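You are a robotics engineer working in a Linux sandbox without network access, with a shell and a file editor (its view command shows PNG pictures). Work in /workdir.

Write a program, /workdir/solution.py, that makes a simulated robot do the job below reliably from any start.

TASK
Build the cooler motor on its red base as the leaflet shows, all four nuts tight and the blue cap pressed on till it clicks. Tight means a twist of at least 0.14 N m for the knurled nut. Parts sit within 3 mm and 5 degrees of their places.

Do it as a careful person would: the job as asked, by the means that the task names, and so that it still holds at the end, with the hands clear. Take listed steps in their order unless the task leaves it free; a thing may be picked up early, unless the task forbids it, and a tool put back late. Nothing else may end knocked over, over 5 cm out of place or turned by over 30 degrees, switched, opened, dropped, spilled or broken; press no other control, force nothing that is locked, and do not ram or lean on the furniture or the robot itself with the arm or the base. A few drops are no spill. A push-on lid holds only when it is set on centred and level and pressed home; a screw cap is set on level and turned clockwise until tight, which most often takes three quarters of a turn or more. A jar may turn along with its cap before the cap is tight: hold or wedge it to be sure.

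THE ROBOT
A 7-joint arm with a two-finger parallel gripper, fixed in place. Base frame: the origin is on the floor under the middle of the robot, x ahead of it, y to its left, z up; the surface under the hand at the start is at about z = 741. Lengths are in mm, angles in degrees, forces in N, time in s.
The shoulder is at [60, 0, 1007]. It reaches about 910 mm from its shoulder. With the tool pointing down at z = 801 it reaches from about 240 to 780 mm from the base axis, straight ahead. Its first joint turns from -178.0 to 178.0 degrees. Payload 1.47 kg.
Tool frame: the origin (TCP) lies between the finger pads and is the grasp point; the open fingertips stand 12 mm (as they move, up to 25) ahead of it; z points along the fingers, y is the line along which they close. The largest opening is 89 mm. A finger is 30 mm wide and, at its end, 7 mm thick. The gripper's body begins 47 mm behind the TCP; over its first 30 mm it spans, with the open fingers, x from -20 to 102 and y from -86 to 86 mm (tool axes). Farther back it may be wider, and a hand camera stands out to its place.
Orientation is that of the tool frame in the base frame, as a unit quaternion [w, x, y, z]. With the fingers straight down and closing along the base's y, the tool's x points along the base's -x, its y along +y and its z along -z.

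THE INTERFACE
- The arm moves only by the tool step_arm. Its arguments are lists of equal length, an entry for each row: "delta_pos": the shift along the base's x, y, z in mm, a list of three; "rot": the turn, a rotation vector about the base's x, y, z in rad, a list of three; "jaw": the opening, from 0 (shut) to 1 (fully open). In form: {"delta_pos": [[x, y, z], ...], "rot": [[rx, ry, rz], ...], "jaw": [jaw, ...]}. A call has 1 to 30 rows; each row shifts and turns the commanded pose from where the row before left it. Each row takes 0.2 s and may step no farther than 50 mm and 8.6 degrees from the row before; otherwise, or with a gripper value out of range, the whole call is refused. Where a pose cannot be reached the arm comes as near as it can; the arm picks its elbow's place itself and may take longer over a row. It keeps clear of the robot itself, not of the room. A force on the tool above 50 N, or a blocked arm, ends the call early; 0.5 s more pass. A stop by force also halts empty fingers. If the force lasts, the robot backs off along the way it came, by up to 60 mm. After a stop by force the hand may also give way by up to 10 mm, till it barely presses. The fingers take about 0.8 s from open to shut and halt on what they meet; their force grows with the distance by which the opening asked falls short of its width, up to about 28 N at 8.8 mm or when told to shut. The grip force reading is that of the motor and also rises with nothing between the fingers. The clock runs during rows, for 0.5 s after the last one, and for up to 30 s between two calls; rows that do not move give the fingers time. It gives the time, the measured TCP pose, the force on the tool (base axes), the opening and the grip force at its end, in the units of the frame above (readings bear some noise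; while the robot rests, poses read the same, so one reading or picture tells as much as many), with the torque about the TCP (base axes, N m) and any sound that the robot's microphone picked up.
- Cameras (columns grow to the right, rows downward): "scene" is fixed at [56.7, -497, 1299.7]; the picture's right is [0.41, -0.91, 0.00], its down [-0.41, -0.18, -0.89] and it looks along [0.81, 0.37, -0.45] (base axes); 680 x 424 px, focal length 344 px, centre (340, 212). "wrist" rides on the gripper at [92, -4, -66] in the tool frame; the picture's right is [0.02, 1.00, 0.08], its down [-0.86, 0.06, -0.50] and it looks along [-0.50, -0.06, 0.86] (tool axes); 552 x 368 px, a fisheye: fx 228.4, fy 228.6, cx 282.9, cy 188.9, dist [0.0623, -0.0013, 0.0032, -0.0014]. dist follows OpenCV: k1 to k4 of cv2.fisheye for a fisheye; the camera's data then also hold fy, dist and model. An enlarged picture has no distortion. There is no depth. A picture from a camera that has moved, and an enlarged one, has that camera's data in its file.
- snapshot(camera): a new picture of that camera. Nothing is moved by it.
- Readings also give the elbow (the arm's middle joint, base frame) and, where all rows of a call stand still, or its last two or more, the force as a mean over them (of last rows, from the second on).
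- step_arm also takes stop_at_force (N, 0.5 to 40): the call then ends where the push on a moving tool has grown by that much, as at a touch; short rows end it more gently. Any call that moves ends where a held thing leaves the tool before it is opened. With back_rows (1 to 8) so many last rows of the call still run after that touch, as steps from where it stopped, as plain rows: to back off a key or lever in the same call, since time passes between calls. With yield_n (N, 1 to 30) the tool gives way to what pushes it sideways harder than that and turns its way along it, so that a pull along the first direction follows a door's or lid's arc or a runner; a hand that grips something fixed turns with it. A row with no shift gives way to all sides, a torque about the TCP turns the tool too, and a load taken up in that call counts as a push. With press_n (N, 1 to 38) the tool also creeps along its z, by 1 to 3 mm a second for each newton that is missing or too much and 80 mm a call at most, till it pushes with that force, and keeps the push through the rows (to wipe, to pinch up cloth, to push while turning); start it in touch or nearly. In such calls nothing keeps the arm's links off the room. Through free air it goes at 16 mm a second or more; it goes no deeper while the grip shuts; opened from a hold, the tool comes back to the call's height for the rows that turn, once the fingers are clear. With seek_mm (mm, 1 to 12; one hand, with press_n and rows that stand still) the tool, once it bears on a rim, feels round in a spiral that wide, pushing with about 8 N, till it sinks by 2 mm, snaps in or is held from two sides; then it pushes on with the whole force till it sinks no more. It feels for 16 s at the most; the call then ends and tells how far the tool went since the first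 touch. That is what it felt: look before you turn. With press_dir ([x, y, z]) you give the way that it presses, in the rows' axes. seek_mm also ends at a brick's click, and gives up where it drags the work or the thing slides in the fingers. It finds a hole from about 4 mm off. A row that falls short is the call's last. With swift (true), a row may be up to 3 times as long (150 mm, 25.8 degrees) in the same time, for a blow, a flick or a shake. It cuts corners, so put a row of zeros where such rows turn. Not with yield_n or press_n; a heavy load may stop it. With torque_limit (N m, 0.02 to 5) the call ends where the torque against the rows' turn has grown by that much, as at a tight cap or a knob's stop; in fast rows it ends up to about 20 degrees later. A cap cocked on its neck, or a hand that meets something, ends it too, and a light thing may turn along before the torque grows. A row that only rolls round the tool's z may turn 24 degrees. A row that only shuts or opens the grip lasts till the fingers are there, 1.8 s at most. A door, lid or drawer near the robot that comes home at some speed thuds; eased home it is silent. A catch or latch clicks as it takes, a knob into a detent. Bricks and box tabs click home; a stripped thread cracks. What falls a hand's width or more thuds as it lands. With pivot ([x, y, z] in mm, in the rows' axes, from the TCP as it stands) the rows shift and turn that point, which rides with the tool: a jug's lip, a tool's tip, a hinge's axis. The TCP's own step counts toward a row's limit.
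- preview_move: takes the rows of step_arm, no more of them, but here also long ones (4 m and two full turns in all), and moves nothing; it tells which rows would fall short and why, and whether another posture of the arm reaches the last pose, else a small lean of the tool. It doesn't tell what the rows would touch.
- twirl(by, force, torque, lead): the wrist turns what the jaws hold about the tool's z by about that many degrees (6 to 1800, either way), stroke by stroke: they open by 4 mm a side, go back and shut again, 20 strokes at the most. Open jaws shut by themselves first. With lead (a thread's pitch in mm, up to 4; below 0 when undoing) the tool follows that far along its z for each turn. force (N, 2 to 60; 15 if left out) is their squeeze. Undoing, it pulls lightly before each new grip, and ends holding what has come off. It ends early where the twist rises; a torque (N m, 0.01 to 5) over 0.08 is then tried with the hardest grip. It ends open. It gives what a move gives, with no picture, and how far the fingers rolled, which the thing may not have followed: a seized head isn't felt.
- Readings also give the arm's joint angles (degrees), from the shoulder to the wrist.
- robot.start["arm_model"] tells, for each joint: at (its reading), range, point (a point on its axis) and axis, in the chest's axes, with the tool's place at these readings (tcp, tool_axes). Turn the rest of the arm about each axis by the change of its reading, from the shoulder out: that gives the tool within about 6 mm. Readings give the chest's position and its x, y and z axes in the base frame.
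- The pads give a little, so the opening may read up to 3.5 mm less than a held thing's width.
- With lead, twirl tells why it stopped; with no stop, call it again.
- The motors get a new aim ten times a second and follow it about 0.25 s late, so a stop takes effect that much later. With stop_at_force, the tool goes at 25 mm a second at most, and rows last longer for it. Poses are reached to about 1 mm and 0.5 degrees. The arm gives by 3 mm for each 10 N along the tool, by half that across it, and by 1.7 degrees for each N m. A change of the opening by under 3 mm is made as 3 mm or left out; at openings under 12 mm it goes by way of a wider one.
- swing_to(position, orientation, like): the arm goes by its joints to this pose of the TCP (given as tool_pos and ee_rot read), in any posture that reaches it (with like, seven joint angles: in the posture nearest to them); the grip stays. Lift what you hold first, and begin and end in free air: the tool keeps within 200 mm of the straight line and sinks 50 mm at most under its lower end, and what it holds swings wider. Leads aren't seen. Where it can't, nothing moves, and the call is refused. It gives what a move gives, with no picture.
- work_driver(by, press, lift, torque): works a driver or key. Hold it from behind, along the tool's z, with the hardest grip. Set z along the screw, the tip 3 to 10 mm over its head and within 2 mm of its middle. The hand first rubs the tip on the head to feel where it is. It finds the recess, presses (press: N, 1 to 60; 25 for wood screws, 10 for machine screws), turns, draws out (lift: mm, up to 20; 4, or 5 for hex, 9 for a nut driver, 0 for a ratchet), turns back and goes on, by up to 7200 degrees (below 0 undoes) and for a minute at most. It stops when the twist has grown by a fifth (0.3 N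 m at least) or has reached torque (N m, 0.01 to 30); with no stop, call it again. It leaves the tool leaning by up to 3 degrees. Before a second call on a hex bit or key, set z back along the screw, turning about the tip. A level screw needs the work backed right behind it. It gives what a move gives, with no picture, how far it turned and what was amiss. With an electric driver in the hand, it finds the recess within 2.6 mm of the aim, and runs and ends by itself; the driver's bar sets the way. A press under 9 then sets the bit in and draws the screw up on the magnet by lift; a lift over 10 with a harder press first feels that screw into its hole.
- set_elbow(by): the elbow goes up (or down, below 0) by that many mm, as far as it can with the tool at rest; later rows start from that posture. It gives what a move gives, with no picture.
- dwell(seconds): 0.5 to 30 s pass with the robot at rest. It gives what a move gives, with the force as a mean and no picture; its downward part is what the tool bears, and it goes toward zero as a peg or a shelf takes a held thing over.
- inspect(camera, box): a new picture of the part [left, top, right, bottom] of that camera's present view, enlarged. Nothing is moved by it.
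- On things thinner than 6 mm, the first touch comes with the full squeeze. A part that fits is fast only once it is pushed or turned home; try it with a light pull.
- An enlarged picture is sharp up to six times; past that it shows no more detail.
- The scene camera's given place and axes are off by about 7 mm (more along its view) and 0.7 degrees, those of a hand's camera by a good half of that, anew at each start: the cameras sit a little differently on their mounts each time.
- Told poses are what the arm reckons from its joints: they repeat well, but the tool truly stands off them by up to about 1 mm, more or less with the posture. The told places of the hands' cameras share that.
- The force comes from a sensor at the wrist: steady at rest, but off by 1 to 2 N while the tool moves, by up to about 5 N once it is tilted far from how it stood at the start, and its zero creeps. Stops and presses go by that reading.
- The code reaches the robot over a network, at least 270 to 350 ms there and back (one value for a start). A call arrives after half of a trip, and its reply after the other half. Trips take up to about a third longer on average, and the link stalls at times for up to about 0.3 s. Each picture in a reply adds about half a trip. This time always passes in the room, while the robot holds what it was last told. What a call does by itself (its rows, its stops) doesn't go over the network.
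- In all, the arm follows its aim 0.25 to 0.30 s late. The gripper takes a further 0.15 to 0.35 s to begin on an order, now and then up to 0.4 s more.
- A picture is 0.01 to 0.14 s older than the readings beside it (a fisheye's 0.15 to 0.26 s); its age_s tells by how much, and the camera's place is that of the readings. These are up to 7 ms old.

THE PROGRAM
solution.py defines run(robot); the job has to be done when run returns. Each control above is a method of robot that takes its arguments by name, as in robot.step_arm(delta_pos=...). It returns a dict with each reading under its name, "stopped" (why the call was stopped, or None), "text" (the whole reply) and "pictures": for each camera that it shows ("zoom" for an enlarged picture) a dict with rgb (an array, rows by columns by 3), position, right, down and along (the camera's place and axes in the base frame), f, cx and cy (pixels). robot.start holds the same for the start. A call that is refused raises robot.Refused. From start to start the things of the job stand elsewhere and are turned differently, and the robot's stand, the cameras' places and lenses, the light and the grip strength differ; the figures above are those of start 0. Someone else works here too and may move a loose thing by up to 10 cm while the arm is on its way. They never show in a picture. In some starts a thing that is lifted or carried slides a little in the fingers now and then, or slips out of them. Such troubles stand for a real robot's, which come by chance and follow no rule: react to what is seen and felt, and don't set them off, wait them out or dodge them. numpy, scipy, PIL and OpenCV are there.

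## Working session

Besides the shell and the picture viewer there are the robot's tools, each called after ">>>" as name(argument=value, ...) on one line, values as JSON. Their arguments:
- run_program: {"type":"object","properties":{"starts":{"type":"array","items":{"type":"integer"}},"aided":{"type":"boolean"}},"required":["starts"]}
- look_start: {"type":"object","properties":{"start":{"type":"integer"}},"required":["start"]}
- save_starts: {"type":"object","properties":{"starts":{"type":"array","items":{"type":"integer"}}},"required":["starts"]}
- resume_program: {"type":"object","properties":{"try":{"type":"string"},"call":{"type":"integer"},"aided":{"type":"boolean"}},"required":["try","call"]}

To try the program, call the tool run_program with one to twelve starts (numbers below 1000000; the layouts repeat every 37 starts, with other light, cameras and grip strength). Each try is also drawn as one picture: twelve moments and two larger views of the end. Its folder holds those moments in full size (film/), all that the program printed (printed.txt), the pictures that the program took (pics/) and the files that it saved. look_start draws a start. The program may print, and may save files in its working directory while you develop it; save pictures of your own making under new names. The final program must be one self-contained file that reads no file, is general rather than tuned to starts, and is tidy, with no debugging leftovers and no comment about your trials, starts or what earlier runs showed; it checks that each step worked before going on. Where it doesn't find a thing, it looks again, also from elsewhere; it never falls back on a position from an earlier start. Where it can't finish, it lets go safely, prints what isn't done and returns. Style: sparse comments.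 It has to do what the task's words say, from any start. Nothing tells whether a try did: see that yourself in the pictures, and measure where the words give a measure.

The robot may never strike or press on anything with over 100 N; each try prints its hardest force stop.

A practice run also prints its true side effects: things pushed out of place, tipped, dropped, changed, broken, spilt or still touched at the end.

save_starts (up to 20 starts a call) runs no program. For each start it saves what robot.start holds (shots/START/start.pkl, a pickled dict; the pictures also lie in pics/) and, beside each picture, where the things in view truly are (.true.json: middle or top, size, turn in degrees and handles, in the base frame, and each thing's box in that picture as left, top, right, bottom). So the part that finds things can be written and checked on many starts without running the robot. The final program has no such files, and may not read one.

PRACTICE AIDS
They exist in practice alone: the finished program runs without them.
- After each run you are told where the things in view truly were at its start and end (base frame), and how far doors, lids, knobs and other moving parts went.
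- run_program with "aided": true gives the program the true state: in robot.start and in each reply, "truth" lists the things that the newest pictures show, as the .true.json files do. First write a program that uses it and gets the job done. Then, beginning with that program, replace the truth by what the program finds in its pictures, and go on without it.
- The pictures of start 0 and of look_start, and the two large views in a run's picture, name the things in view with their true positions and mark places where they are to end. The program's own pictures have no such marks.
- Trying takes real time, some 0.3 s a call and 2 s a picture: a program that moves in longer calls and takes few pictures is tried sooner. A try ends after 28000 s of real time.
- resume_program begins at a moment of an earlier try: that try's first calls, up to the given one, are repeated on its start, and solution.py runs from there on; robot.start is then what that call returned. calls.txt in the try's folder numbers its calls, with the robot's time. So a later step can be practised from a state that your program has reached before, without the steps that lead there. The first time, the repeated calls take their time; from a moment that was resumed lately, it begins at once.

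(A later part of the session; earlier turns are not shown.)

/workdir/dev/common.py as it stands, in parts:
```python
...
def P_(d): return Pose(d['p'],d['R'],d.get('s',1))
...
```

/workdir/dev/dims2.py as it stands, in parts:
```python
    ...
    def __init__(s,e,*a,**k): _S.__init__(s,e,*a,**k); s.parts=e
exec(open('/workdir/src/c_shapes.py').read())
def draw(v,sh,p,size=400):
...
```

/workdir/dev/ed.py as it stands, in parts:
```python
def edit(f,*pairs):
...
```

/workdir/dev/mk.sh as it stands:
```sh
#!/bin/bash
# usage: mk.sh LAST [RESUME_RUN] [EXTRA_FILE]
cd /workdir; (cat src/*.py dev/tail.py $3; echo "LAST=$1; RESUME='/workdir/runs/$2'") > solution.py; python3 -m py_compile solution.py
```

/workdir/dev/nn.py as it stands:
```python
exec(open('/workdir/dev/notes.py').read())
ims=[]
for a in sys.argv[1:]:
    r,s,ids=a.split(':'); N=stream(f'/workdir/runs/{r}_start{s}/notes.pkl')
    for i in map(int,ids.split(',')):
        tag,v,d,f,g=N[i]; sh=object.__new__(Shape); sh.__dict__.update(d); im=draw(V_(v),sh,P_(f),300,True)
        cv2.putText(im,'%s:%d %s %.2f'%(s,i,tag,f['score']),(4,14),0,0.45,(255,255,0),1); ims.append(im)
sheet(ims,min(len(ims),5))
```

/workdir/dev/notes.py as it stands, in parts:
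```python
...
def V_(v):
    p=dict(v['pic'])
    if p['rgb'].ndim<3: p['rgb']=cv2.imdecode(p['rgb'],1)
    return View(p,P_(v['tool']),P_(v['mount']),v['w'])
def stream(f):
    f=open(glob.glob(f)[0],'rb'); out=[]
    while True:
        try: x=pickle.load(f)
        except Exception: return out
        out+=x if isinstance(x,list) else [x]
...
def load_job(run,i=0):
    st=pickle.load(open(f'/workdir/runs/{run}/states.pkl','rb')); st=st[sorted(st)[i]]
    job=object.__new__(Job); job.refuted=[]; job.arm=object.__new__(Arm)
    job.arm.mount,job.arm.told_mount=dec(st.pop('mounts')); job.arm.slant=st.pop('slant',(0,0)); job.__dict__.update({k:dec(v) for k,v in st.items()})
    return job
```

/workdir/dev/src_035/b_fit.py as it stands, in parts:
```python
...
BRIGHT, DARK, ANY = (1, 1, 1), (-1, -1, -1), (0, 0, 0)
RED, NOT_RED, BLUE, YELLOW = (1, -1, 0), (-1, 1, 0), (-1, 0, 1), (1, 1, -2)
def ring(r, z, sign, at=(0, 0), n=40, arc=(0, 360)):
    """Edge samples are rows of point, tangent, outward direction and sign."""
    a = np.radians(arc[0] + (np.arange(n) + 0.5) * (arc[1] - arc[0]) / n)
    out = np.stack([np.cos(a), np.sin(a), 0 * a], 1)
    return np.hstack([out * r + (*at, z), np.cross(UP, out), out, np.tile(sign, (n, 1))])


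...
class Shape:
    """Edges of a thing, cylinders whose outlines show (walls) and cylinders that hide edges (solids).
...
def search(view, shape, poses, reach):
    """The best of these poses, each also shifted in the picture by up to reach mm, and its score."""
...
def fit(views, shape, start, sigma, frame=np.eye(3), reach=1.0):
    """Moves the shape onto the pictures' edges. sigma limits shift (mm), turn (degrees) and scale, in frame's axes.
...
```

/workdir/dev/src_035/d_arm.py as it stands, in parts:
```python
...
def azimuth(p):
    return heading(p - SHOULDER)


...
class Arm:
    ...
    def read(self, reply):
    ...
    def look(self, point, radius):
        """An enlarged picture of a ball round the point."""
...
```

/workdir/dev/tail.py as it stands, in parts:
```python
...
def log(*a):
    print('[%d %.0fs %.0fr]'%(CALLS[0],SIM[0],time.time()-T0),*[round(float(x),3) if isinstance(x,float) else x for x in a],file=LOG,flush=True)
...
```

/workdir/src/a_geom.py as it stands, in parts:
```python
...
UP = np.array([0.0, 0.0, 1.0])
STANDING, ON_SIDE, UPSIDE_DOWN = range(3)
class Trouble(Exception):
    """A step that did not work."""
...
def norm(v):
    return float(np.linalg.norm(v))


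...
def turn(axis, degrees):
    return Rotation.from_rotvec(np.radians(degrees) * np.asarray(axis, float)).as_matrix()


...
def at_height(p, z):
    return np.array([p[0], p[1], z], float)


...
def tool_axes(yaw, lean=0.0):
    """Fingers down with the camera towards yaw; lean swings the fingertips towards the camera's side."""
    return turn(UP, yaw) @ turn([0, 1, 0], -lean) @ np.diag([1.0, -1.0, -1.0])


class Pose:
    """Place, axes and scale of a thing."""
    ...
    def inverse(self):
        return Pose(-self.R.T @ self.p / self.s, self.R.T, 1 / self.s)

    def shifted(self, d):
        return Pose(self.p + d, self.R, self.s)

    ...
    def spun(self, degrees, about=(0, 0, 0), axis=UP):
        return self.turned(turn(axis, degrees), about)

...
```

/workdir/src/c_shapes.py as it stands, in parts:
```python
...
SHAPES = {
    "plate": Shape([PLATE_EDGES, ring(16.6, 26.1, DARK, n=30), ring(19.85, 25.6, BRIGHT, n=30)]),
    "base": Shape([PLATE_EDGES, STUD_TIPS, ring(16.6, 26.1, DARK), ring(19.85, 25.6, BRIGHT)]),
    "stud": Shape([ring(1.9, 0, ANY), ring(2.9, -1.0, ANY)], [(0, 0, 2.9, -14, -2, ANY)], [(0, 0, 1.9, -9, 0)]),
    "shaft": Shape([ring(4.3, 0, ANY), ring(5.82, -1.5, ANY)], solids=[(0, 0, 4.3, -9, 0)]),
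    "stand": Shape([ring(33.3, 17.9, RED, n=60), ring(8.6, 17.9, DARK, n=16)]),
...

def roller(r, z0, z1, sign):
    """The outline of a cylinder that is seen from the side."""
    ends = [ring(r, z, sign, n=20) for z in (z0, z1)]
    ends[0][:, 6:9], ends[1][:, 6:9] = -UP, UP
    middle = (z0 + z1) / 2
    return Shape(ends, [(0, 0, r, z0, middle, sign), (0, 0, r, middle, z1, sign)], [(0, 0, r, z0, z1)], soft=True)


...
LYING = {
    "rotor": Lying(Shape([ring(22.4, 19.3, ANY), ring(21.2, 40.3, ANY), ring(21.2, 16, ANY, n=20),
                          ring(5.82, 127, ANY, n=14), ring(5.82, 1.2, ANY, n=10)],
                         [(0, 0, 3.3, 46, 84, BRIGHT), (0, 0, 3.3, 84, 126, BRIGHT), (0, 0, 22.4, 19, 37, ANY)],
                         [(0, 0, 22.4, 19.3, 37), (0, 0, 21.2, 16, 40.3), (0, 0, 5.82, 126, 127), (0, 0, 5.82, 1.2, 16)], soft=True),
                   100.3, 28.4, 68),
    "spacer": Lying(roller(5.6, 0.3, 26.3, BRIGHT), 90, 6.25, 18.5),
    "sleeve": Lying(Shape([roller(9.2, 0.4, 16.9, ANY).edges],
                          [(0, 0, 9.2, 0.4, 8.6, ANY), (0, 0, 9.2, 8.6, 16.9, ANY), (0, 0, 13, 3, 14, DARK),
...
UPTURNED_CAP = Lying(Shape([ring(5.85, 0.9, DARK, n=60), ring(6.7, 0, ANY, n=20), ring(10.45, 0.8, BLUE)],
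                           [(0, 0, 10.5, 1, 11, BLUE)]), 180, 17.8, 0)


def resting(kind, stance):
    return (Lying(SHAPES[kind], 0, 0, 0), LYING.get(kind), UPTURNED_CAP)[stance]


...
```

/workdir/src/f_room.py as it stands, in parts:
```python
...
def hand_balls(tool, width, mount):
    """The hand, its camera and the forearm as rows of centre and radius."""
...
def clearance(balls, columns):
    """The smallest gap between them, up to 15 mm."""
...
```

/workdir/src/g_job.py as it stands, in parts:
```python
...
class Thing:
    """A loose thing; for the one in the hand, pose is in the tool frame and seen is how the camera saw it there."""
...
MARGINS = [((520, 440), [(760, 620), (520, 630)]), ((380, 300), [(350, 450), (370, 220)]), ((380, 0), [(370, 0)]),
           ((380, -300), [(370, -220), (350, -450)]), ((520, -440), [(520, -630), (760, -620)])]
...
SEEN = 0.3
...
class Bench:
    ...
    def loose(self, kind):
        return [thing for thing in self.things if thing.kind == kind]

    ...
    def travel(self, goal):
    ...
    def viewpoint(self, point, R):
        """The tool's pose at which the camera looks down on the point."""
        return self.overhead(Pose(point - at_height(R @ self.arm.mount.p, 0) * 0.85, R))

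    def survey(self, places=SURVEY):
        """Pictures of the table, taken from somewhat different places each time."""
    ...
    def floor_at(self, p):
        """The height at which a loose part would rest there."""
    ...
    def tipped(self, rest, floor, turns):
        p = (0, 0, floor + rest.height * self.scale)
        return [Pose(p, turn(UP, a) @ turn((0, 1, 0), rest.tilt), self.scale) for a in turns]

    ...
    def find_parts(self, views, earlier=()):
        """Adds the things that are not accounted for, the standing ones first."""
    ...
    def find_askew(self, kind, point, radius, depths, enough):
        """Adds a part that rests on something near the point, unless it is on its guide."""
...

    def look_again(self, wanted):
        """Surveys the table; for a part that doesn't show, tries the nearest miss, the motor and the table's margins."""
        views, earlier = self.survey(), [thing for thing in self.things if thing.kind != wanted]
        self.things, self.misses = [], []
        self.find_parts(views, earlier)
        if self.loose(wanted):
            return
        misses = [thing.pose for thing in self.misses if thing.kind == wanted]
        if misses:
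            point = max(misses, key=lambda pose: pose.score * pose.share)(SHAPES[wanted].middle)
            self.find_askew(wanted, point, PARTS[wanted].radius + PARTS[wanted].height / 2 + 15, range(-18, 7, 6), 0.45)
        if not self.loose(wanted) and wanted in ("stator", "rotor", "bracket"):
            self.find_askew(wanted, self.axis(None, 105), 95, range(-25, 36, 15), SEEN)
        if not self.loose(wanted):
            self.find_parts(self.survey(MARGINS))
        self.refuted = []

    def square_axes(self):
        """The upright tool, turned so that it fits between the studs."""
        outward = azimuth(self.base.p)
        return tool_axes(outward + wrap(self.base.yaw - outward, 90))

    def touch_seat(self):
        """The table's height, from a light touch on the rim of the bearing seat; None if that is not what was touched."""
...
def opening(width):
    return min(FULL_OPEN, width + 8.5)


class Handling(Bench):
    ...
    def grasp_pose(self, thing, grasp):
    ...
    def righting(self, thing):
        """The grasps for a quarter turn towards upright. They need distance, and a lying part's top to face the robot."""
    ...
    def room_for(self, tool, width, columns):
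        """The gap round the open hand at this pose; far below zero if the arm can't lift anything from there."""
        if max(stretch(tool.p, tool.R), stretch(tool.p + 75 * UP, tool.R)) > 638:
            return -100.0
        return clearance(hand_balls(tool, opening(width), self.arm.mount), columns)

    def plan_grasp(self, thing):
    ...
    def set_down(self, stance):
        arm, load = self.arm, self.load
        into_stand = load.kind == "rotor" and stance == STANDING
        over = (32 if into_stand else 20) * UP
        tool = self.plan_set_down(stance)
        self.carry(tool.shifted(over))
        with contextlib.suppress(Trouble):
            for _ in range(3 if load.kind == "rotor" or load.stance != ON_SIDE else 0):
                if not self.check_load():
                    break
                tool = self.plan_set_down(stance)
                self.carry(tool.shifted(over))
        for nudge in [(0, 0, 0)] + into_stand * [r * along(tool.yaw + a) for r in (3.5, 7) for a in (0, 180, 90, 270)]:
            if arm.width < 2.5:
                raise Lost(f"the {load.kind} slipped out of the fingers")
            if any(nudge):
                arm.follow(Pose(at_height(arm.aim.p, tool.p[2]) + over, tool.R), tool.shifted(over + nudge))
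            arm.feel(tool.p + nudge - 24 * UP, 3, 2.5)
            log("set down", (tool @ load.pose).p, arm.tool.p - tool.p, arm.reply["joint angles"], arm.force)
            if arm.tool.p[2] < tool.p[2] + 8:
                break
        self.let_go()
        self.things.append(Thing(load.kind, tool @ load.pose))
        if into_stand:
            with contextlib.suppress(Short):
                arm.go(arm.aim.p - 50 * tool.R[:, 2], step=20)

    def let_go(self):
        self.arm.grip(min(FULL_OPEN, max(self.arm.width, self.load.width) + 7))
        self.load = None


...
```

View /workdir/pics/a.png

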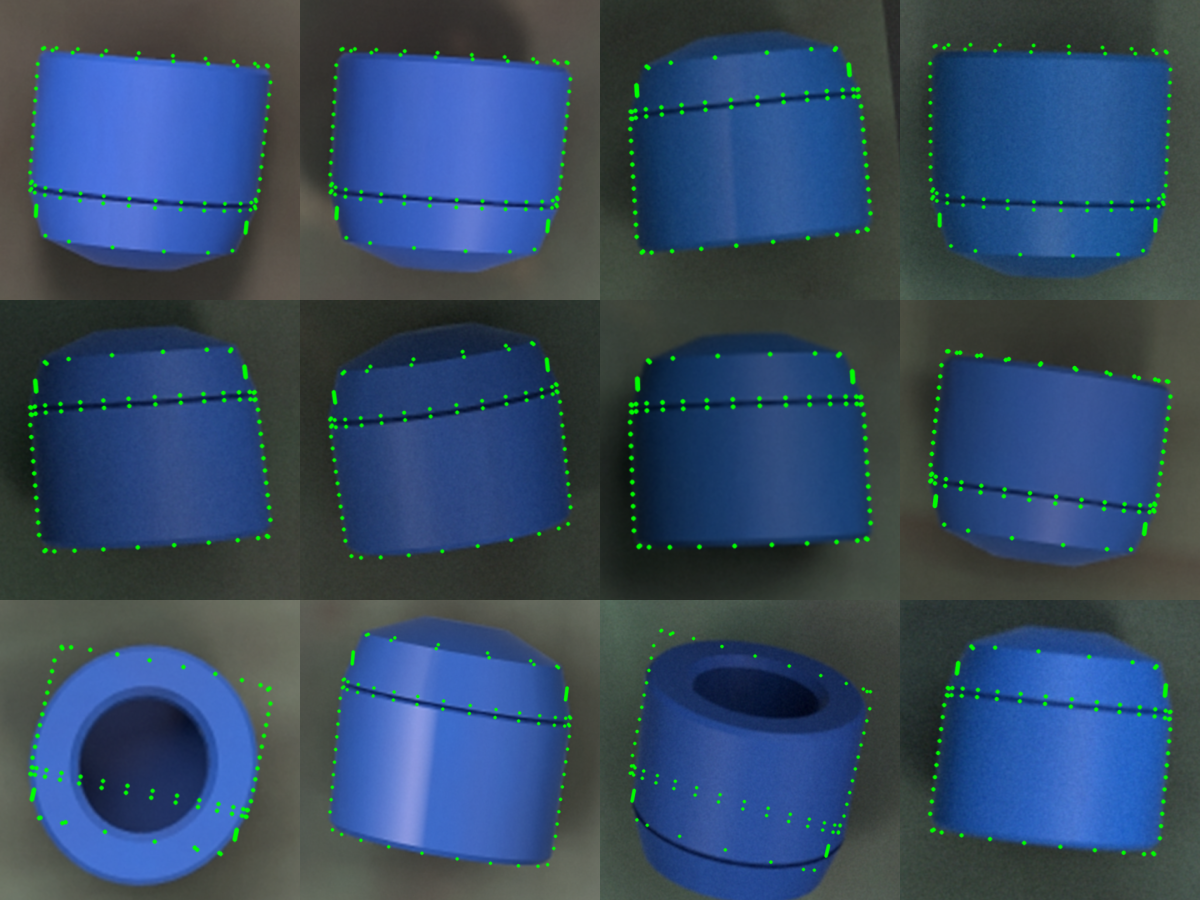

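```bash
cd /workdir && export OMP_NUM_THREADS=1 && cp -r src dev/src_037 && cat > /tmp/lc4.py <<'E'
import os
exec(open('/workdir/dev/notes.py').read())
sel=pickle.load(open('/tmp/lc1.pkl','rb'))
rev={7,10,11,12,13,18,19,22,23,26,27,28,29,33,34}
for s in (57,58,60,63,74,87,83):
    N=stream(f'/workdir/runs/037_start{s}/notes.pkl'); prev=None
    for i,(tag,v,d,f,g) in enumerate(N):
        if tag=='spot cap' and prev!='spot cap' and not 70<P_(f).tilt<135 and f['score']>0.28: sel.append((s,i,tag,v,f))
        prev=tag
def rim(r,z,sign,facing,n=20):
    e=ring(r,z,sign,n=n); e[:,6:9]=facing*UP; return e
GROOVE=Shape([rim(10.3,11.35,DARK,-1,40),rim(10.3,11.95,DARK,1,40)],solids=[(0,0,10.3,0,16)])
for j,(n,i,tag,v,f) in enumerate(sel):
    V=V_(v);P=P_(f)
    if j in rev: P=P.spun(180,(0,0,8))
    floor=P.p[2]-resting('cap',P.stance).height*P.s; mid=P([0,0,9]); fits=[]
    for stance,turns in ((STANDING,[0]),(ON_SIDE,range(0,180,6)),(UPSIDE_DOWN,[0])):
        rest=resting('cap',stance)
        poses=[Pose((0,0,floor+rest.height*P.s),turn(UP,a)@turn((0,1,0),rest.tilt),P.s) for a in turns]
        poses=[p.shifted(at_height(mid-p([0,0,9]),0)) for p in poses]
        _,p=search(V,rest.shape,poses,6); _,p=search(V,rest.shape,[p],1.5)
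        fits.append(fit([V],rest.shape,p,[3,3,0,0,0,5,0],reach=0.8))
    p=max(fits,key=lambda p:p.score); g=''
    if p.lying:
        ends=[p,p.spun(180,(0,0,8))]; ends.sort(key=lambda e:-e.R[:,2]@P.R[:,2])
        g=['%.2f'%search(V,GROOVE,[e.spun(a,(0,0,8),e.R[:,1]) for a in (0,20)],2)[0] for e in ends]
    print(j,n if j>34 else '',P.stance,p.stance,*['%.2f'%r.score for r in fits],*g)
E
python3 /tmp/lc4.py | paste - - 
```

```text
0  1 1 0.21 0.71 0.11 0.91 0.20	1  1 1 0.16 0.83 0.10 0.80 0.23
2  1 1 0.17 0.79 0.12 0.83 0.22	3  1 1 0.17 0.73 0.10 0.82 0.19
4  1 1 0.17 0.79 0.10 0.70 0.20	5  1 1 0.25 0.70 0.10 0.81 0.26
6  1 1 0.23 0.66 0.15 0.77 0.25	7  1 1 0.26 0.71 0.10 0.85 0.19
8  1 1 0.17 0.80 0.11 0.75 0.16	9  1 1 0.24 0.73 0.10 0.83 0.31
10  1 1 0.22 0.77 0.19 0.59 0.28	11  1 1 0.25 0.70 0.15 0.78 0.35
12  1 1 0.21 0.72 0.14 0.69 0.25	13  1 1 0.23 0.65 0.15 0.81 0.23
14  1 1 0.21 0.67 0.13 0.75 0.24	15  1 0 0.78 0.39 0.32
16  1 1 0.21 0.70 0.12 0.84 0.21	17  1 1 0.22 0.62 0.12 0.84 0.22
18  1 1 0.18 0.60 0.11 0.65 0.25	19  1 1 0.21 0.70 0.13 0.89 0.34
20  1 1 0.22 0.67 0.16 0.86 0.27	21  1 1 0.21 0.70 0.15 0.80 0.27
22  1 1 0.21 0.77 0.15 0.79 0.28	23  1 1 0.19 0.69 0.08 0.80 0.28
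24  1 1 0.28 0.51 0.40 0.12 0.14	25  1 2 0.41 0.45 0.50
26  1 1 0.18 0.78 0.10 0.68 0.15	27  1 1 0.17 0.65 0.09 0.82 0.31
28  1 1 0.22 0.73 0.12 0.88 0.29	29  1 1 0.19 0.69 0.09 0.87 0.30
30  1 1 0.18 0.71 0.13 0.82 0.32	31  1 1 0.22 0.48 0.15 0.33 0.14
32  1 1 0.27 0.55 0.15 0.65 0.25	33  1 1 0.25 0.78 0.14 0.75 0.27
34  1 1 0.24 0.71 0.13 0.76 0.30	35 57 0 0 0.75 0.46 0.22
36 57 0 0 0.79 0.46 0.24	37 57 0 2 0.35 0.33 0.44
38 57 2 2 0.36 0.42 0.50	39 57 2 2 0.38 0.44 0.49
40 57 2 2 0.36 0.45 0.47	41 57 0 0 0.78 0.48 0.22
42 58 0 0 0.76 0.38 0.25	43 58 2 2 0.41 0.39 0.54
44 58 0 2 0.38 0.42 0.56	45 58 0 0 0.73 0.39 0.23
46 60 0 0 0.77 0.41 0.25	47 60 0 2 0.33 0.37 0.51
48 60 2 2 0.44 0.42 0.53	49 60 0 0 0.81 0.46 0.29
50 63 0 0 0.71 0.38 0.21	51 63 0 0 0.75 0.36 0.22
52 63 2 2 0.36 0.42 0.52	53 63 0 2 0.38 0.40 0.53
54 63 0 2 0.29 0.34 0.50	55 63 0 2 0.38 0.38 0.52
56 63 0 2 0.37 0.37 0.53	57 63 2 2 0.34 0.43 0.52
58 63 2 2 0.36 0.47 0.50	59 63 2 2 0.37 0.48 0.50
60 63 0 0 0.74 0.47 0.11	61 74 0 0 0.72 0.44 0.18
62 74 0 0 0.68 0.53 0.18	63 74 2 2 0.38 0.46 0.48
64 74 0 1 0.39 0.48 0.47 0.16 0.18	65 74 2 2 0.35 0.37 0.54
66 74 2 2 0.39 0.44 0.47	67 74 0 2 0.37 0.46 0.54
68 74 2 2 0.38 0.44 0.48	69 74 2 2 0.39 0.43 0.46
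70 74 0 0 0.69 0.48 0.18	71 87 0 0 0.79 0.51 0.32
72 87 0 0 0.79 0.48 0.26	73 87 0 2 0.37 0.43 0.49
74 87 0 0 0.76 0.52 0.24	75 87 0 0 0.79 0.47 0.26
76 83 0 0 0.73 0.28 0.25	77 83 2 2 0.40 0.51 0.55
78 83 2 2 0.44 0.44 0.54	79 83 0 0 0.70 0.54 0.25
80 83 0 0 0.75 0.49 0.24	
```

```bash
cd /workdir && export OMP_NUM_THREADS=1 && cat dev/ed.py && cat > /tmp/e.py <<'E'
exec(open('/workdir/dev/ed.py').read())
edit('c_shapes.py',
'''def roller(r, z0, z1, sign):
    """The outline of a cylinder that is seen from the side."""
    ends = [ring(r, z, sign, n=20) for z in (z0, z1)]
    ends[0][:, 6:9], ends[1][:, 6:9] = -UP, UP
    middle = (z0 + z1) / 2
    return Shape(ends, [(0, 0, r, z0, middle, sign), (0, 0, r, middle, z1, sign)], [(0, 0, r, z0, z1)], soft=True)
''','''def band(r, z0, z1, sign, n=20):
    """The two ends of a cylinder that is seen from the side."""
    ends = [ring(r, z, sign, n=n) for z in (z0, z1)]
    ends[0][:, 6:9], ends[1][:, 6:9] = -UP, UP
    return ends


def roller(r, z0, z1, sign):
    walls = [(0, 0, r, z0, (z0 + z1) / 2, sign), (0, 0, r, (z0 + z1) / 2, z1, sign)]
    return Shape(band(r, z0, z1, sign), walls, [(0, 0, r, z0, z1)], soft=True)
''',
'Shape([roller(9.2, 0.4, 16.9, ANY).edges],','Shape(band(9.2, 0.4, 16.9, ANY),',
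'''[(0, 0, 10.5, 1, 11, BLUE)]), 180, 17.8, 0)
''','''[(0, 0, 10.5, 1, 11, BLUE)]), 180, 17.8, 0)
CAP_GROOVE = Shape(band(10.3, 11.35, 11.95, DARK, 40), solids=[(0, 0, 10.3, 0, 16)])
''')
edit('g_job.py',
'''    def look_again(self, wanted):''','''    def examine(self, cap):
        """Tells from close by which way up the cap is; on its side, its groove shows which end is the top."""
        middle, centre, fits = cap.middle, (0, 0, 8), []
        self.travel(self.viewpoint(middle, tool_axes(azimuth(middle))))
        view = self.arm.look(middle, 23)
        for stance in (STANDING, ON_SIDE, UPSIDE_DOWN):
            rest = resting("cap", stance)
            poses = self.tipped(rest, self.floor_at(middle), range(0, 180, 6) if stance == ON_SIDE else [0])
            _, pose = search(view, rest.shape, [pose.shifted(at_height(middle - pose(centre), 0)) for pose in poses], 6)
            fits.append(fit([view], rest.shape, search(view, rest.shape, [pose], 1.5)[1], [3, 3, 0, 0, 0, 5, 0], reach=0.8))
        fits.append(fits[ON_SIDE].spun(180, centre))
        for pose in (fits[ON_SIDE], fits[-1]):
            pose.score, _ = search(view, CAP_GROOVE, [pose, pose.spun(20, centre, pose.R[:, 1])], 2)
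        cap.pose = max(fits, key=lambda pose: pose.score)
        log("examine", [round(pose.score, 2) for pose in fits])

    def look_again(self, wanted):''',
'''        if self.loose(wanted):
            return
        misses = [thing.pose for thing in self.misses if thing.kind == wanted]
        if misses:
''','''        if not self.loose(wanted):
            self.look_further(wanted)
        if wanted == "cap" and self.loose(wanted):
            self.examine(self.loose(wanted)[0])

    def look_further(self, wanted):
        """For a part that doesn't show in a survey, tries the nearest miss, the motor and the table's margins."""
        misses = [thing.pose for thing in self.misses if thing.kind == wanted]
        if misses:
''',
'''        """Surveys the table; for a part that doesn't show, tries the nearest miss, the motor and the table's margins."""
''','',
'''        return clearance(hand_balls(tool, opening(width), self.arm.mount), columns)
''','''        balls = hand_balls(tool, opening(width), self.arm.mount)
        body = balls[(balls[:, :3] - tool.p) @ tool.R[:, 2] < -45]
        return min(clearance(balls, columns), (body[:, 2] - body[:, 3]).min() - self.table)
''',
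'''3 if load.kind == "rotor" or load.stance != ON_SIDE else 0''','''3 if load.kind == "rotor" or load.stance == STANDING else 0''')
E
python3 /tmp/e.py; cat > /tmp/t.py <<'E'
exec(open('/workdir/dev/notes.py').read())
job=load_job('037_start57',0)
for kind in ('cap','spacer','nut','sleeve','rotor'):
  for x in (640,720,800):
    rest=LYING[kind]; t=Thing(kind,job.tipped(rest,job.table,[180])[0].shifted((x+(68 if kind=='rotor' else 0),0,0)))
    for g in job.righting(t):
        tool=job.grasp_pose(t,g); balls=hand_balls(tool,opening(g.width),job.arm.mount); body=balls[(balls[:,:3]-tool.p)@tool.R[:,2]<-45]
        a=(body[:,2]-body[:,3]).min()-job.table
        held=tool.inverse()@t.pose; tool=Pose((0,0,0),tool_axes(0,-35)); tool=tool.shifted(np.array((560,0,job.table))-(tool@held).p)
        balls=hand_balls(tool,opening(g.width),job.arm.mount); body=balls[(balls[:,:3]-tool.p)@tool.R[:,2]<-45]
        print(kind,x,round(a,1),round((body[:,2]-body[:,3]).min()-job.table,1))
t=Thing('cap',job.tipped(UPTURNED_CAP,job.table,[0])[0].shifted((700,0,0))); g=job.righting(t)[2]
tool=job.grasp_pose(t,g);held=tool.inverse()@t.pose; print(job.room_for(tool,g.width,np.array([[0,0,1,0.]])))
tool=Pose((0,0,0),tool_axes(0,-35)); tool=tool.shifted(np.array((560,0,job.table+10.7))-(tool@held).p); print(job.room_for(tool,g.width,np.array([[0,0,1,0.]])),(tool@held).tilt)
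E
python3 /tmp/t.py; python3 dev/nn.py 037:61:59,60,61,62,63,64,65,66,68,69; W=170 dev/lg.sh 037_start61 rotor | grep -v carry | head -45
```

```text
def edit(f,*pairs):
    p='/workdir/'+(f if '/' in f else 'src/'+f); s=open(p).read()
    for a,b in zip(pairs[::2],pairs[1::2]):
        if isinstance(a,tuple):
            i=s.index(a[0]); j=s.index(a[1],i) if a[1] else len(s); s=s[:i]+b+s[j:]
        else:
            assert s.count(a)==1,(s.count(a),a); s=s.replace(a,b)
    open(p,'w').write(s)
cap 720 28.9 9.7
cap 800 28.9 9.7
spacer 720 28.8 16.9
spacer 800 28.8 16.9
nut 720 28.9 9.2
nut 800 28.9 9.2
sleeve 720 28.9 14.4
sleeve 800 28.9 14.4
rotor 640 31.5 66.6
rotor 720 31.5 66.6
rotor 800 31.5 66.6
15.0
10.918631452637214 90.00000000000001
[55 90s] things [(board, 580, 205, 0.85), (stand, 659, -159, 0.95), (fan, 820, -276, 0.97), (stator, 552, -89, 0.89), (bracket, 769, -140, 0.84), (rotor, 654, -228, 0.62)
[56 112s] ===== lower bearing None 195 MB
[58 114s] #1 base score 0.75 d(tool) [ 0.25 -0.07 -0. ] rot [-0. -0. 0.01]
[58 114s] pick bearing [760.54 129.43 741.89] 0 10.467 0 11 31.707 move 0
[60 118s] #2 spot bearing score 0.74 d(tool) [ 0.13 -0.04 -0. ]
[64 126s] #3 spot bearing score 0.89 d(tool) [-0.37 0.53 -0. ]
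[64 126s] joint [-0.49 0.53 0.13] 0.514
[65 129s] grip 0 31.6 27.7 [0. 0. 0.4] [10.54 0.04 29.39]
[66 129s] #4 hand bearing score 0.90 share 0.97 d(tool) [-0.04 -0.07 0.11] rot [ 0.08 0.03 -0. ]
[68 136s] #5 hand bearing score 0.89 share 0.97 d(tool) [ 0. -0. -0.] rot [ 0.05 -0.01 -0. ]
[69 140s] set down [522.45 48.61 741.89] [ 0.37 -0.73 -0.2 ] [4.6, 17.1, 1.2, 131.9, -0.3, 31.1, -0.3] [0.1 0. 0.7]
[70 142s] pick bearing [522.45 48.61 741.89] 0 -4.0 0 4.0 31.707 fit 0
[72 146s] #6 spot bearing score 0.74 d(tool) [0.64 0.35 0. ]
[76 154s] #7 spot bearing score 0.85 d(tool) [-0.35 0.24 0. ] rot [-0. -0. -0.02]
[76 154s] joint [-0.06 0.16 -0.28] 0.635
[77 156s] grip 0 31.6 28.1 [-0.2 0. 0.3] [ 4.18 0.03 28.87]
[78 156s] #8 hand bearing score 0.89 share 0.97 d(tool) [-0.63 -0.06 0.75] rot [ 0.04 -0.09 -0. ]
[80 161s] #9 recheck score 0.69 share 0.78 d(tool) [-0.24 0.01 0. ] rot [0. 0. 0.01]
[81 161s] #10 hand bearing score 0.87 share 0.97 d(tool) [ 0.04 0.03 -0.09] rot [ 0.02 -0.02 -0. ]
[83 166s] down 21.8 24.461 [ 0.19 -0.06] [0.2 0.3 0.4]
[84 168s] push [-0.6 -0.3 5.7] [675.8 42.7 796.2] [-1.23 0.03 -4. ]
[85 169s] push [-1.9 -0.2 10.5] [675.7 42.6 796.1] [-2.88 -0.07 -7.61]
[86 170s] PUSHED 24.46
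[92 180s] push [-0.3 -0.2 5.1] [675.8 42.6 801.5] [-0.78 0.12 -4. ]
[93 182s] push [-2.6 -1. 10.5] [675.7 42.6 801.2] [-2.07 0.16 -7.7 ]
[94 183s] push [-2.1 -0.8 17.2] [675.4 42.6 800.7] [ -4.42 -0.09 -13.2 ]
[95 184s] push [ 0.3 -0.7 20.1] [675.3 42.5 798.4] [ -7.16 -0.37 -16.9 ]
[96 186s] push [-1.1 0. 25. ] [675.3 42.7 795.9] [ -8.31 -0.78 -20.4 ]
[97 187s] push [-3.2 -0.4 32.5] [675.2 42.7 795.6] [ -9.67 -0.83 -26.1 ]
[102 194s] #11 fitted bearing score 0.52 d(tool) [-0.23 -0.06 -0.3 ]
[102 194s] seat 24.46 -0.225 0.304 
[103 196s] ===== lower spacer 3 195 MB
[105 200s] #12 base score 0.75 d(tool) [ 0.18 -0.16 -0. ] rot [ 0. -0. 0.02]
[106 200s] #13 stud score 0.78 d(tool) [-0.42 -0.05 -0. ] s 1.004
[106 200s] pick spacer [628.24 256.72 751.87] 0 24.313 0 0.0 12.787 fit 0
[108 206s] #14 spot spacer score 0.64 d(tool) [ 0.35 -0.32 -0. ]
[112 213s] #15 spot spacer score 0.69 d(tool) [-0.42 0.05 0. ] rot [-0. 0. -0.01]
[112 213s] joint [ 0.08 0.02 -0.45] 0.685
[113 216s] grip 0 12.0 27.5 [-0.1 0.2 0.7] [ 0.36 -0.09 40.41]
[114 216s] #16 hand spacer score 0.82 share 0.69 d(tool) [-0.09 -0.02 0.21] rot [-0.02 -0.61 -0. ]
[117 225s] #17 recheck score 0.62 share 0.84 d(tool) [-0.06 0.27 0. ]
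[118 225s] #18 hand spacer score 0.82 share 0.70 d(tool) [-0.42 0.02 0.19] rot [ 0.02 -0.32 -0. ]
[120 230s] down 97.8 97.44 [-0.64 -0.33] [ 0.4 0.1 -0.1]
[121 232s] down 77.8 77.913 [-0.89 -0.33] [ 0.5 -0.4 0.1]
[122 238s] down 17.8 20.199 [-0.79 -0.13] [-1.4 -0.3 0.9]
```

View /workdir/pics/a.png

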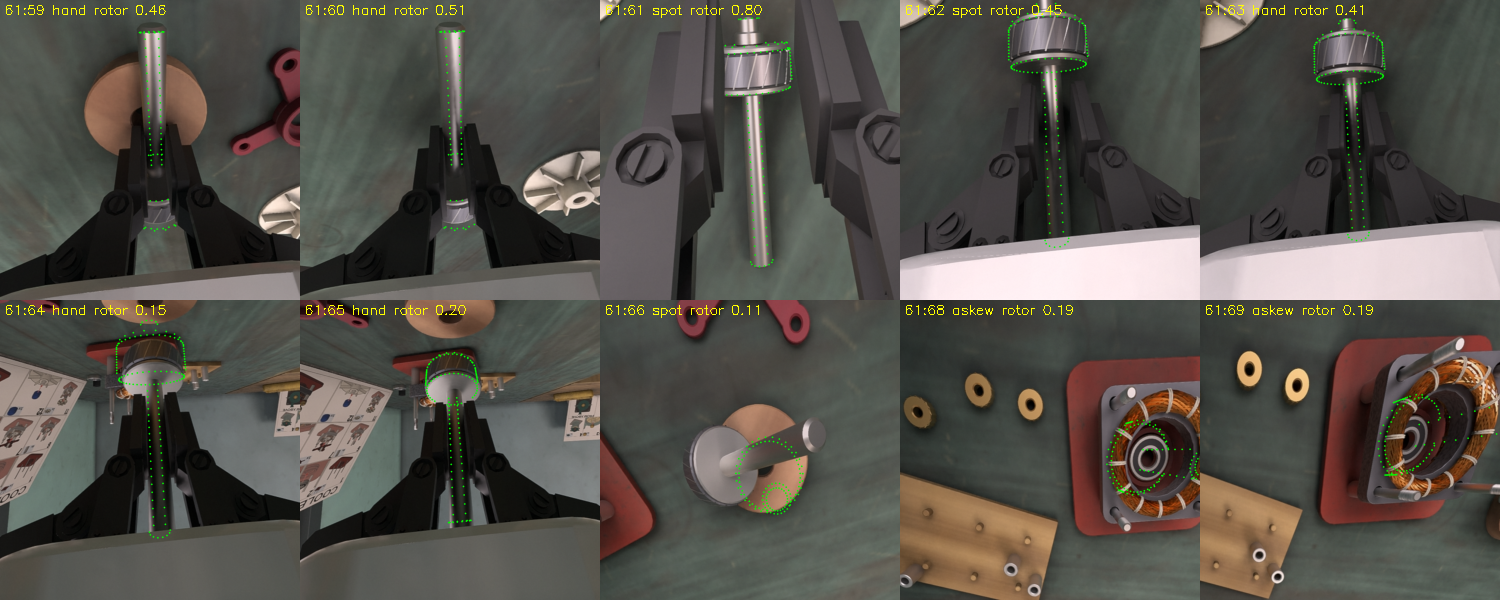

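```bash
cd /workdir && grep -n "#59 " runs/037_start61/log.txt | head -1; awk '/#59 /{p=1} p{print} /#71 /{exit}' runs/037_start61/log.txt | cut -c1-210; grep -h "SLID" runs/03[0-9]_*/log.txt -B1 | grep -A1 "hand rotor" | grep SLID | cut -c1-150
```

```text
156:[270 539s 545r]   #59 hand rotor score 0.46 share 0.52 d(tool) [-0.27  0.62 -0.13] s 1.000 rot [-0.01  0.1   0.  ]
[270 539s 545r]   #59 hand rotor score 0.46 share 0.52 d(tool) [-0.27  0.62 -0.13] s 1.000 rot [-0.01  0.1   0.  ]
[270 539s 545r] carry [92 92 92 92 92]
[272 544s 550r]   #60 hand rotor score 0.51 share 0.50 d(tool) [0.05 0.94 0.02] s 1.000 rot [-0.01  0.2   0.  ]
[273 548s 552r] set down [ 692.35 -317.42  771.41] [0.01 0.11 0.03] [-31.8, 47.1, 11.2, 79.0, -10.4, 54.9, -143.9] [-0.5  0.  -1.9]
[274 550s 553r] pick rotor [ 692.35 -317.42  771.41] 100 -53.994 55 -15 12.163 right 0
[278 560s 558r]   #61 spot rotor score 0.80 share 0.80 d(tool) [-5.36  0.38 -7.63] s 1.000 rot [ 0.04 -0.   -0.03]
[283 572s 564r]   #62 spot rotor score 0.45 share 0.97 d(tool) [-0.17 -0.99 -0.23] s 1.000 rot [-0.31  0.    0.22]
[284 574s 565r] grip  0 12.0 28.0 [0.2 0.3 0.4] [44.92  0.   68.2 ]
[285 574s 566r]   #63 hand rotor score 0.41 share 1.00 d(tool) [-0.56 -0.89  0.68] s 1.000 rot [ 0.05 -0.79 -0.  ]
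[285 574s 566r] carry [ 76  76  84  97 107 112 119 119 117 117]
[287 581s 571r]   #64 hand rotor score 0.15 share 1.00 d(tool) [-0.86 -0.29  1.08] s 1.000 rot [-0.02  0.07  0.  ]
[288 581s 574r]   #65 hand rotor score 0.20 share 0.96 d(tool) [-32.19  -0.05  28.84] s 1.000 rot [ -0.09 -27.58   0.02]
[288 581s 574r] SLID [-32.19  -0.05  28.84] [ -0.09 -27.58   0.02] 0.2 0.413
[289 586s 577r] set down [ 659.76 -121.23  742.89] [ 0.16  0.47 12.5 ] [-16.6, 55.3, -19.6, 64.1, 53.7, 92.8, 47.0] [ 0.4  0.2 -3.1]
[291 592s 581r] set down [ 659.76 -121.23  742.89] [-0.04 -3.13 12.6 ] [-17.2, 55.6, -19.2, 63.4, 53.3, 93.0, 47.1] [ 0.1  0.1 -3. ]
[293 597s 586r] set down [ 659.76 -121.23  742.89] [ 0.36  3.87 12.3 ] [-16.7, 54.8, -18.8, 64.9, 53.3, 92.2, 47.6] [ 0.4  0.3 -2.8]
[295 603s 590r] set down [ 659.76 -121.23  742.89] [ 3.86  0.77 12.3 ] [-17.5, 56.3, -18.2, 62.1, 52.7, 93.0, 48.3] [ 0.3  0.5 -3.2]
[297 608s 594r] set down [ 659.76 -121.23  742.89] [-3.44  0.27 12.2 ] [-17.5, 54.5, -18.0, 65.3, 52.4, 92.1, 46.9] [ 0.   0.1 -2.7]
[299 614s 598r] set down [ 659.76 -121.23  742.89] [ 0.26 -7.13 11.9 ] [-18.5, 55.7, -17.5, 62.9, 52.1, 92.6, 47.8] [ 0.3  0.2 -3. ]
[301 621s 604r] set down [ 659.76 -121.23  742.89] [-0.24  6.47  6.4 ] [-17.3, 54.5, -16.8, 66.0, 52.0, 90.5, 47.1] [ 0.1  0.6 -2.4]
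[303 625s 607r] pick rotor [ 659.76 -121.23  742.89] 0 -11.428 0 0.0 12.163 fit 0
[306 632s 612r]   #66 spot rotor score 0.11 share 1.00 d(tool) [-7.23  7.02 -0.04] s 1.000 rot [-0.  0.  0.]
[306 632s 612r] TROUBLE the rotor is not where it was
[308 636s 614r]   #67 base score 0.73 share 1.00 d(tool) [-0.59 -0.52  0.  ] s 1.000 rot [-0.    0.    0.02]
[329 663s 732r] things [('board', 580, 205, 0.75), ('stand', 659, -124, 0.77), ('fan', 819, -276, 0.96), ('bracket', 769, -141, 0.84), ('bearing', 800, 196, 0.87), ('nut', 678, 223, 0.94), ('nut', 698, 140, 0.9
[334 702s 787r]   #68 askew rotor score 0.19 share 0.72 d(tool) [ 2.75 53.98 21.03] s 1.040 rot [ 4.97 -0.99  0.02]
[334 702s 787r]   #69 askew rotor score 0.19 share 0.72 d(tool) [ 2.77 53.99 21.01] s 1.040 rot [ 4.97 -0.99  0.02]
[338 738s 835r]   #70 askew rotor score 0.27 share 1.00 d(tool) [-2.7  -6.93 76.1 ] s 1.040 rot [ 3.98 -1.58  0.02]
[338 738s 835r]   #71 askew rotor score 0.27 share 1.00 d(tool) [-2.71 -6.93 76.1 ] s 1.040 rot [ 3.98 -1.58  0.02]
[51 1004s 537r] SLID [-2.07 -0.78  1.89] [ 0.   -1.86  0.  ] 0.479 0.529
[299 574s 642r] SLID [-2.28 -0.34  0.03] [ 0.22 -1.26 -0.  ] 0.716 0.639
[337 634s 806r] SLID [-2.92  0.11 -0.89] [-0.06 -2.12  0.  ] 0.544 0.716
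[525 1114s 1642r] SLID [ 0.01 -0.13  4.34] [ 0.08 -0.24  0.  ] 0.659 0.673
[422 906s 1293r] SLID [-1.5  -0.17  2.08] [ 0.02 -0.41  0.  ] 0.447 0.483
[456 924s 1032r] SLID [-1.47  0.47  0.62] [-0.09 -0.32  0.  ] 0.643 0.491
[321 703s 848r] SLID [-2.47 -0.08  3.8 ] [-0.06 -0.89 -0.  ] 0.525 0.522
[508 1225s 1705r] SLID [ 0.13  0.61 -0.39] [0.12 1.72 0.  ] 0.503 0.526
[288 581s 574r] SLID [-32.19  -0.05  28.84] [ -0.09 -27.58   0.02] 0.2 0.413
```

```bash
cd /workdir && export OMP_NUM_THREADS=1 && for f in runs/02[6-9]_*/log.txt runs/03[0-9]_*/log.txt; do awk '/pick rotor/{r=($0~/ right /)} /pick [^r]/{r=0} r&&/set down/{sub(/.*set down \[[^]]*\] /,""); sub(/\].*/,"]"); printf "%s ", $0}' $f; done; echo; cat > /tmp/e.py <<'E'
exec(open('/workdir/dev/ed.py').read())
edit('g_job.py',
'''            if arm.tool.p[2] < tool.p[2] + 8:
                break
        self.let_go()
''','''            if arm.tool.p[2] < tool.p[2] + 4:
                break
        if into_stand and load.stance == ON_SIDE and arm.tool.p[2] >= tool.p[2] + 4:
            raise Trouble("the rotor does not find the hole in its stand")
        self.let_go()
''',
'''        if not self.loose(wanted):
            self.find_parts(self.survey(MARGINS))
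''','''        if not self.loose(wanted) and wanted == "rotor" and self.loose("stand"):
            self.find_askew(wanted, self.loose("stand")[0].pose([0, 0, 40]), 110, (-8, 4), SEEN)
        if not self.loose(wanted):
            self.find_parts(self.survey(MARGINS))
''',
'''tries the nearest miss, the motor and the table's margins.''','''tries the nearest miss, what it may lean on, and the margins.''')
E
python3 /tmp/e.py; grep -n "^ *30[0-4] " runs/037_start61/calls.txt | cut -c1-100; tail -2 runs/037_start61/calls.txt | cut -c1-80; python3 - <<'E'
exec(open('/workdir/dev/notes.py').read())
print(SHAPES['rotor'].middle)
E
for s in 62 75; do awk '/===== cap/{p=1} p' runs/037_start$s/log.txt | grep -E "INJECT|UNSEEN|ODD|TROUBLE|SLIP|PHANT" | head -6 | cut -c1-160; done
```

```text
[0.39 0.14 1.43] [ 0.26 -0.37  8.16] [-2.44 -2.97 16.36] [2.36 3.03 8.06] [ 2.76 -1.87  7.86] [ 0.58  0.75 -0.07] [ 0.33 -0.52  7.11] [ 0.92 -0.93  1.81] [ 0.16  0.47 12.5 ] [-0.04 -3.13 12.6 ] [ 0.36  3.87 12.3 ] [ 3.86  0.77 12.3 ] [-3.44  0.27 12.2 ] [ 0.26 -7.13 11.9 ] [-0.24  6.47  6.4 ] [0.29 0.57 0.29] 
300:300 617.2 s step_arm
301:301 620.8 s step_arm
302:302 622.9 s step_arm
303:303 625.2 s step_arm
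304:304 630.7 s step_arm
453 1208.4 s step_arm
454 1210.6 s swing_to
[ 0.   0.  40.9]
[747 1475s 2346r] INJECT cap
[749 1481s 2351r] SLIP True [625.2 103.4 919.9] [678.56  48.13 932.44]
[749 1481s 2351r] TROUBLE the part slipped out of the fingers
[791 1552s 2441r] TROUBLE no cap is found within reach
[832 1634s 2540r] TROUBLE no cap is found within reach
[873 1713s 2631r] TROUBLE given up: no cap is found within reach
[879 1721s 2632r] INJECT cap
[881 1728s 2636r] SLIP True [608.8  -4.2 933.6] [605.38 -11.67 933.77]
[881 1728s 2636r] TROUBLE the part slipped out of the fingers
[908 1759s 2673r] TROUBLE no cap is found within reach
[934 1801s 2718r] TROUBLE no cap is found within reach
[960 1844s 2762r] TROUBLE given up: no cap is found within reach
```

```bash
cd /workdir && for f in $(grep -l -E "set down.*(-0.37  8.16|-0.52  7.11)" runs/0[23]*/log.txt); do echo $f; grep -E -B7 -A7 "set down.*(-0.37  8.16|-0.52  7.11)" $f | grep -v carry | cut -c1-170; done; for f in runs/01[0-9]_*/log.txt runs/02[0-5]_*/log.txt; do awk '/pick rotor/{r=($0~/ right/)} /pick [^r]/{r=0} r&&/set down/{sub(/.*set down \[[^]]*\] /,""); sub(/\].*/,"]"); printf "%s ", $0}' $f; done
```

```text
runs/035_start48/log.txt
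[419 899s 1282r]   #88 hand rotor score 0.48 share 1.00 d(tool) [-0.79  0.74  0.77] s 1.000 rot [-0.01 -1.13  0.  ]
[421 906s 1289r]   #89 hand rotor score 0.45 share 1.00 d(tool) [-1.5  -0.17  2.08] s 1.000 rot [ 0.02 -0.41  0.  ]
[422 906s 1293r]   #90 hand rotor score 0.27 share 0.90 d(tool) [ 13.97   2.37 -12.05] s 1.000 rot [-0.02 11.46 -0.  ]
[422 906s 1293r] SLID [-1.5  -0.17  2.08] [ 0.02 -0.41  0.  ] 0.447 0.483
[424 910s 1296r]   #91 hand rotor score 0.42 share 1.00 d(tool) [-0.33 -0.18  0.63] s 1.000 rot [ 0.01 -0.54 -0.  ]
[425 914s 1299r] set down [ 611.69 -351.63  750.37] [ 0.26 -0.37  8.16] [-72.5, 64.3, 45.8, 64.1, 3.6, 71.6, 76.8] [ 1.8  1.6 -3.2]
[427 919s 1303r] set down [ 611.69 -351.63  750.37] [-2.44 -2.97 16.36] [-72.5, 63.4, 45.3, 63.7, 4.5, 72.7, 76.6] [ 1.5  1.5 -3.3]
[429 924s 1307r] set down [ 611.69 -351.63  750.37] [2.36 3.03 8.06] [-71.5, 63.7, 44.4, 64.1, 5.0, 71.8, 76.1] [ 1.3  1.9 -3. ]
[431 930s 1312r] set down [ 611.69 -351.63  750.37] [ 2.76 -1.87  7.86] [-70.6, 64.2, 43.3, 62.0, 5.6, 72.9, 75.7] [ 1.6  1.5 -3.1]
[433 934s 1315r] pick rotor [ 611.69 -351.63  750.37] 0 -32.512 0 0.0 11.733 fit 0
[437 943s 1319r]   #92 spot rotor score 0.76 share 1.00 d(tool) [-6.29 -5.89  0.02] s 1.000 rot [ 0.   -0.    0.01]
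[441 950s 1324r]   #93 spot rotor score 0.69 share 1.00 d(tool) [-0.37 -0.09 -0.  ] s 1.000 rot [-0.   -0.    0.01]
[442 952s 1325r] grip  0 11.5 27.7 [1.2 0.2 0.7] [ -0.91  -0.1  119.45]
runs/035_start80/log.txt
[318 696s 838r]   #65 hand rotor score 0.52 share 1.00 d(tool) [-0.56  0.45  0.74] s 1.000 rot [-0.01 -0.98 -0.  ]
[320 703s 845r]   #66 hand rotor score 0.41 share 1.00 d(tool) [-0.81 -0.4   0.43] s 1.000 rot [ 0.06  0.64 -0.  ]
[321 703s 848r]   #67 hand rotor score 0.52 share 1.00 d(tool) [-2.47 -0.08  3.8 ] s 1.000 rot [-0.06 -0.89 -0.  ]
[321 703s 848r] SLID [-2.47 -0.08  3.8 ] [-0.06 -0.89 -0.  ] 0.525 0.522
[323 707s 851r]   #68 hand rotor score 0.50 share 1.00 d(tool) [-0.07 -0.04  0.04] s 1.000 rot [-0.02 -0.04 -0.  ]
[324 712s 855r] set down [ 487.11 -344.56  732.16] [ 0.33 -0.52  7.11] [-15.3, 63.0, -22.5, 52.8, -9.0, 100.4, -42.2] [-0.1  1.3 -0.5]
[326 715s 857r]      * {'out of reach, approached as far as the arm can': 'row 4 (row 4: the arm is stretched; short by 6.0 mm and 0.0 degrees)'}
[327 716s 858r]      * {'out of reach, approached as far as the arm can': 'row 2 (row 2: the arm is stretched; short by 3.0 mm and 0.0 degrees)'}
[328 717s 859r]      * {'out of reach, approached as far as the arm can': 'row 2 (row 2: the arm is stretched; short by 4.0 mm and 0.0 degrees)'}
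[329 719s 859r]      * {'out of reach, approached as far as the arm can': 'row 2 (row 2: the arm is stretched; short by 4.0 mm and 0.0 degrees)'}
[329 719s 859r] pick rotor [ 487.11 -344.56  732.16] 0 -38.894 0 0.0 11.63 fit 0
[332 725s 863r]   #69 spot rotor score 0.33 share 1.00 d(tool) [ 3.72 -2.08 -0.02] s 1.000 rot [-0.  0. -0.]
[336 733s 868r]   #70 spot rotor score 0.66 share 1.00 d(tool) [-1.65  0.29 -0.  ] s 1.000 rot [-0. -0.  0.]
[-0.54  0.4   1.24] [0.48 0.99 0.46] 
```

```bash
cd /workdir && export OMP_NUM_THREADS=1 && cat > /tmp/e.py <<'E'
exec(open('/workdir/dev/ed.py').read())
edit('g_job.py',
'''            if arm.tool.p[2] < tool.p[2] + 4:
                break
        if into_stand and load.stance == ON_SIDE and arm.tool.p[2] >= tool.p[2] + 4:
            raise Trouble("the rotor does not find the hole in its stand")
''','''            if arm.tool.p[2] < tool.p[2] + 10 - norm(nudge) / 1.5:
                break
        else:
            if into_stand and load.stance == ON_SIDE:
                raise Trouble("the rotor does not find the hole in its stand")
''')
E
python3 /tmp/e.py; dev/mk.sh 20 '037_start61'; ls runs/037_start62/film | tail -3; ls runs/037_start62
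```

```text
09_1256s.png
10_1468s.png
11_1732s.png
calls.txt
film
film.png
kept.pkl
log.txt
notes.pkl
pics
printed.txt
solution.py
states.pkl
```

>>> resume_program(try="037_start61", call=303, aided=true)

```text
start 61: the program ran to its end; ended at 1067 s after 159 calls; force stops 0; side effects: none; picture: runs/038_start61/film.png
truly, at the start (base frame, mm): motor base middle [680.0, 43.0, 796.0], turned -77.0 degrees; sealed bearing middle [761.0, 129.0, 747.0], turned -84.0 degrees; sealed bearing middle [801.0, 196.0, 747.0], turned -64.0 degrees; stud spacer middle [546.0, 270.0, 766.0], turned -87.0 degrees; stud spacer middle [549.0, 240.0, 766.0], turned -8.0 degrees; stud spacer middle [556.0, 200.0, 766.0], turned -73.0 degrees; stud spacer middle [556.0, 124.0, 766.0], turned -75.0 degrees; stud spacer middle [629.0, 257.0, 766.0], turned 94.0 degrees; stud spacer middle [595.0, 236.0, 766.0], turned -111.0 degrees; stud spacer middle [588.0, 183.0, 766.0], turned 105.0 degrees; stud spacer middle [573.0, 147.0, 766.0], turned -81.0 degrees; rewound stator middle [552.0, -89.0, 764.0], turned -70.0 degrees; motor rotor middle [655.0, -228.0, 809.0], turned -89.0 degrees; bearing bracket middle [769.0, -141.0, 749.0], turned -104.0 degrees; shaft sleeve middle [813.0, 254.0, 751.0], turned -85.0 degrees; cooling fan middle [819.0, -276.0, 753.0], turned -92.0 degrees
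truly, at the end (base frame, mm): motor base middle [680.0, 43.0, 796.0], turned -77.0 degrees; sealed bearing middle [801.0, 196.0, 747.0], turned -64.0 degrees; stud spacer middle [546.0, 270.0, 766.0], turned -87.0 degrees; stud spacer middle [549.0, 240.0, 766.0], turned -8.0 degrees; stud spacer middle [556.0, 124.0, 766.0], turned -75.0 degrees; stud spacer middle [719.0, 18.0, 769.0], turned 32.0 degrees; stud spacer middle [705.0, 83.0, 769.0], turned -166.0 degrees; stud spacer middle [641.0, 68.0, 769.0], turned 34.0 degrees; stud spacer middle [573.0, 147.0, 766.0], turned -81.0 degrees; rewound stator middle [681.0, 43.0, 792.0], turned -77.0 degrees; motor rotor middle [679.0, 43.0, 830.0], turned 146.0 degrees; bearing bracket middle [769.0, -141.0, 749.0], turned -104.0 degrees; shaft sleeve middle [813.0, 254.0, 751.0], turned -85.0 degrees; cooling fan middle [819.0, -276.0, 753.0], turned -92.0 degrees; knurled nut middle [698.0, 140.0, 748.0], turned -94.0 degrees; knurled nut middle [700.0, 178.0, 748.0], turned -100.0 degrees
```

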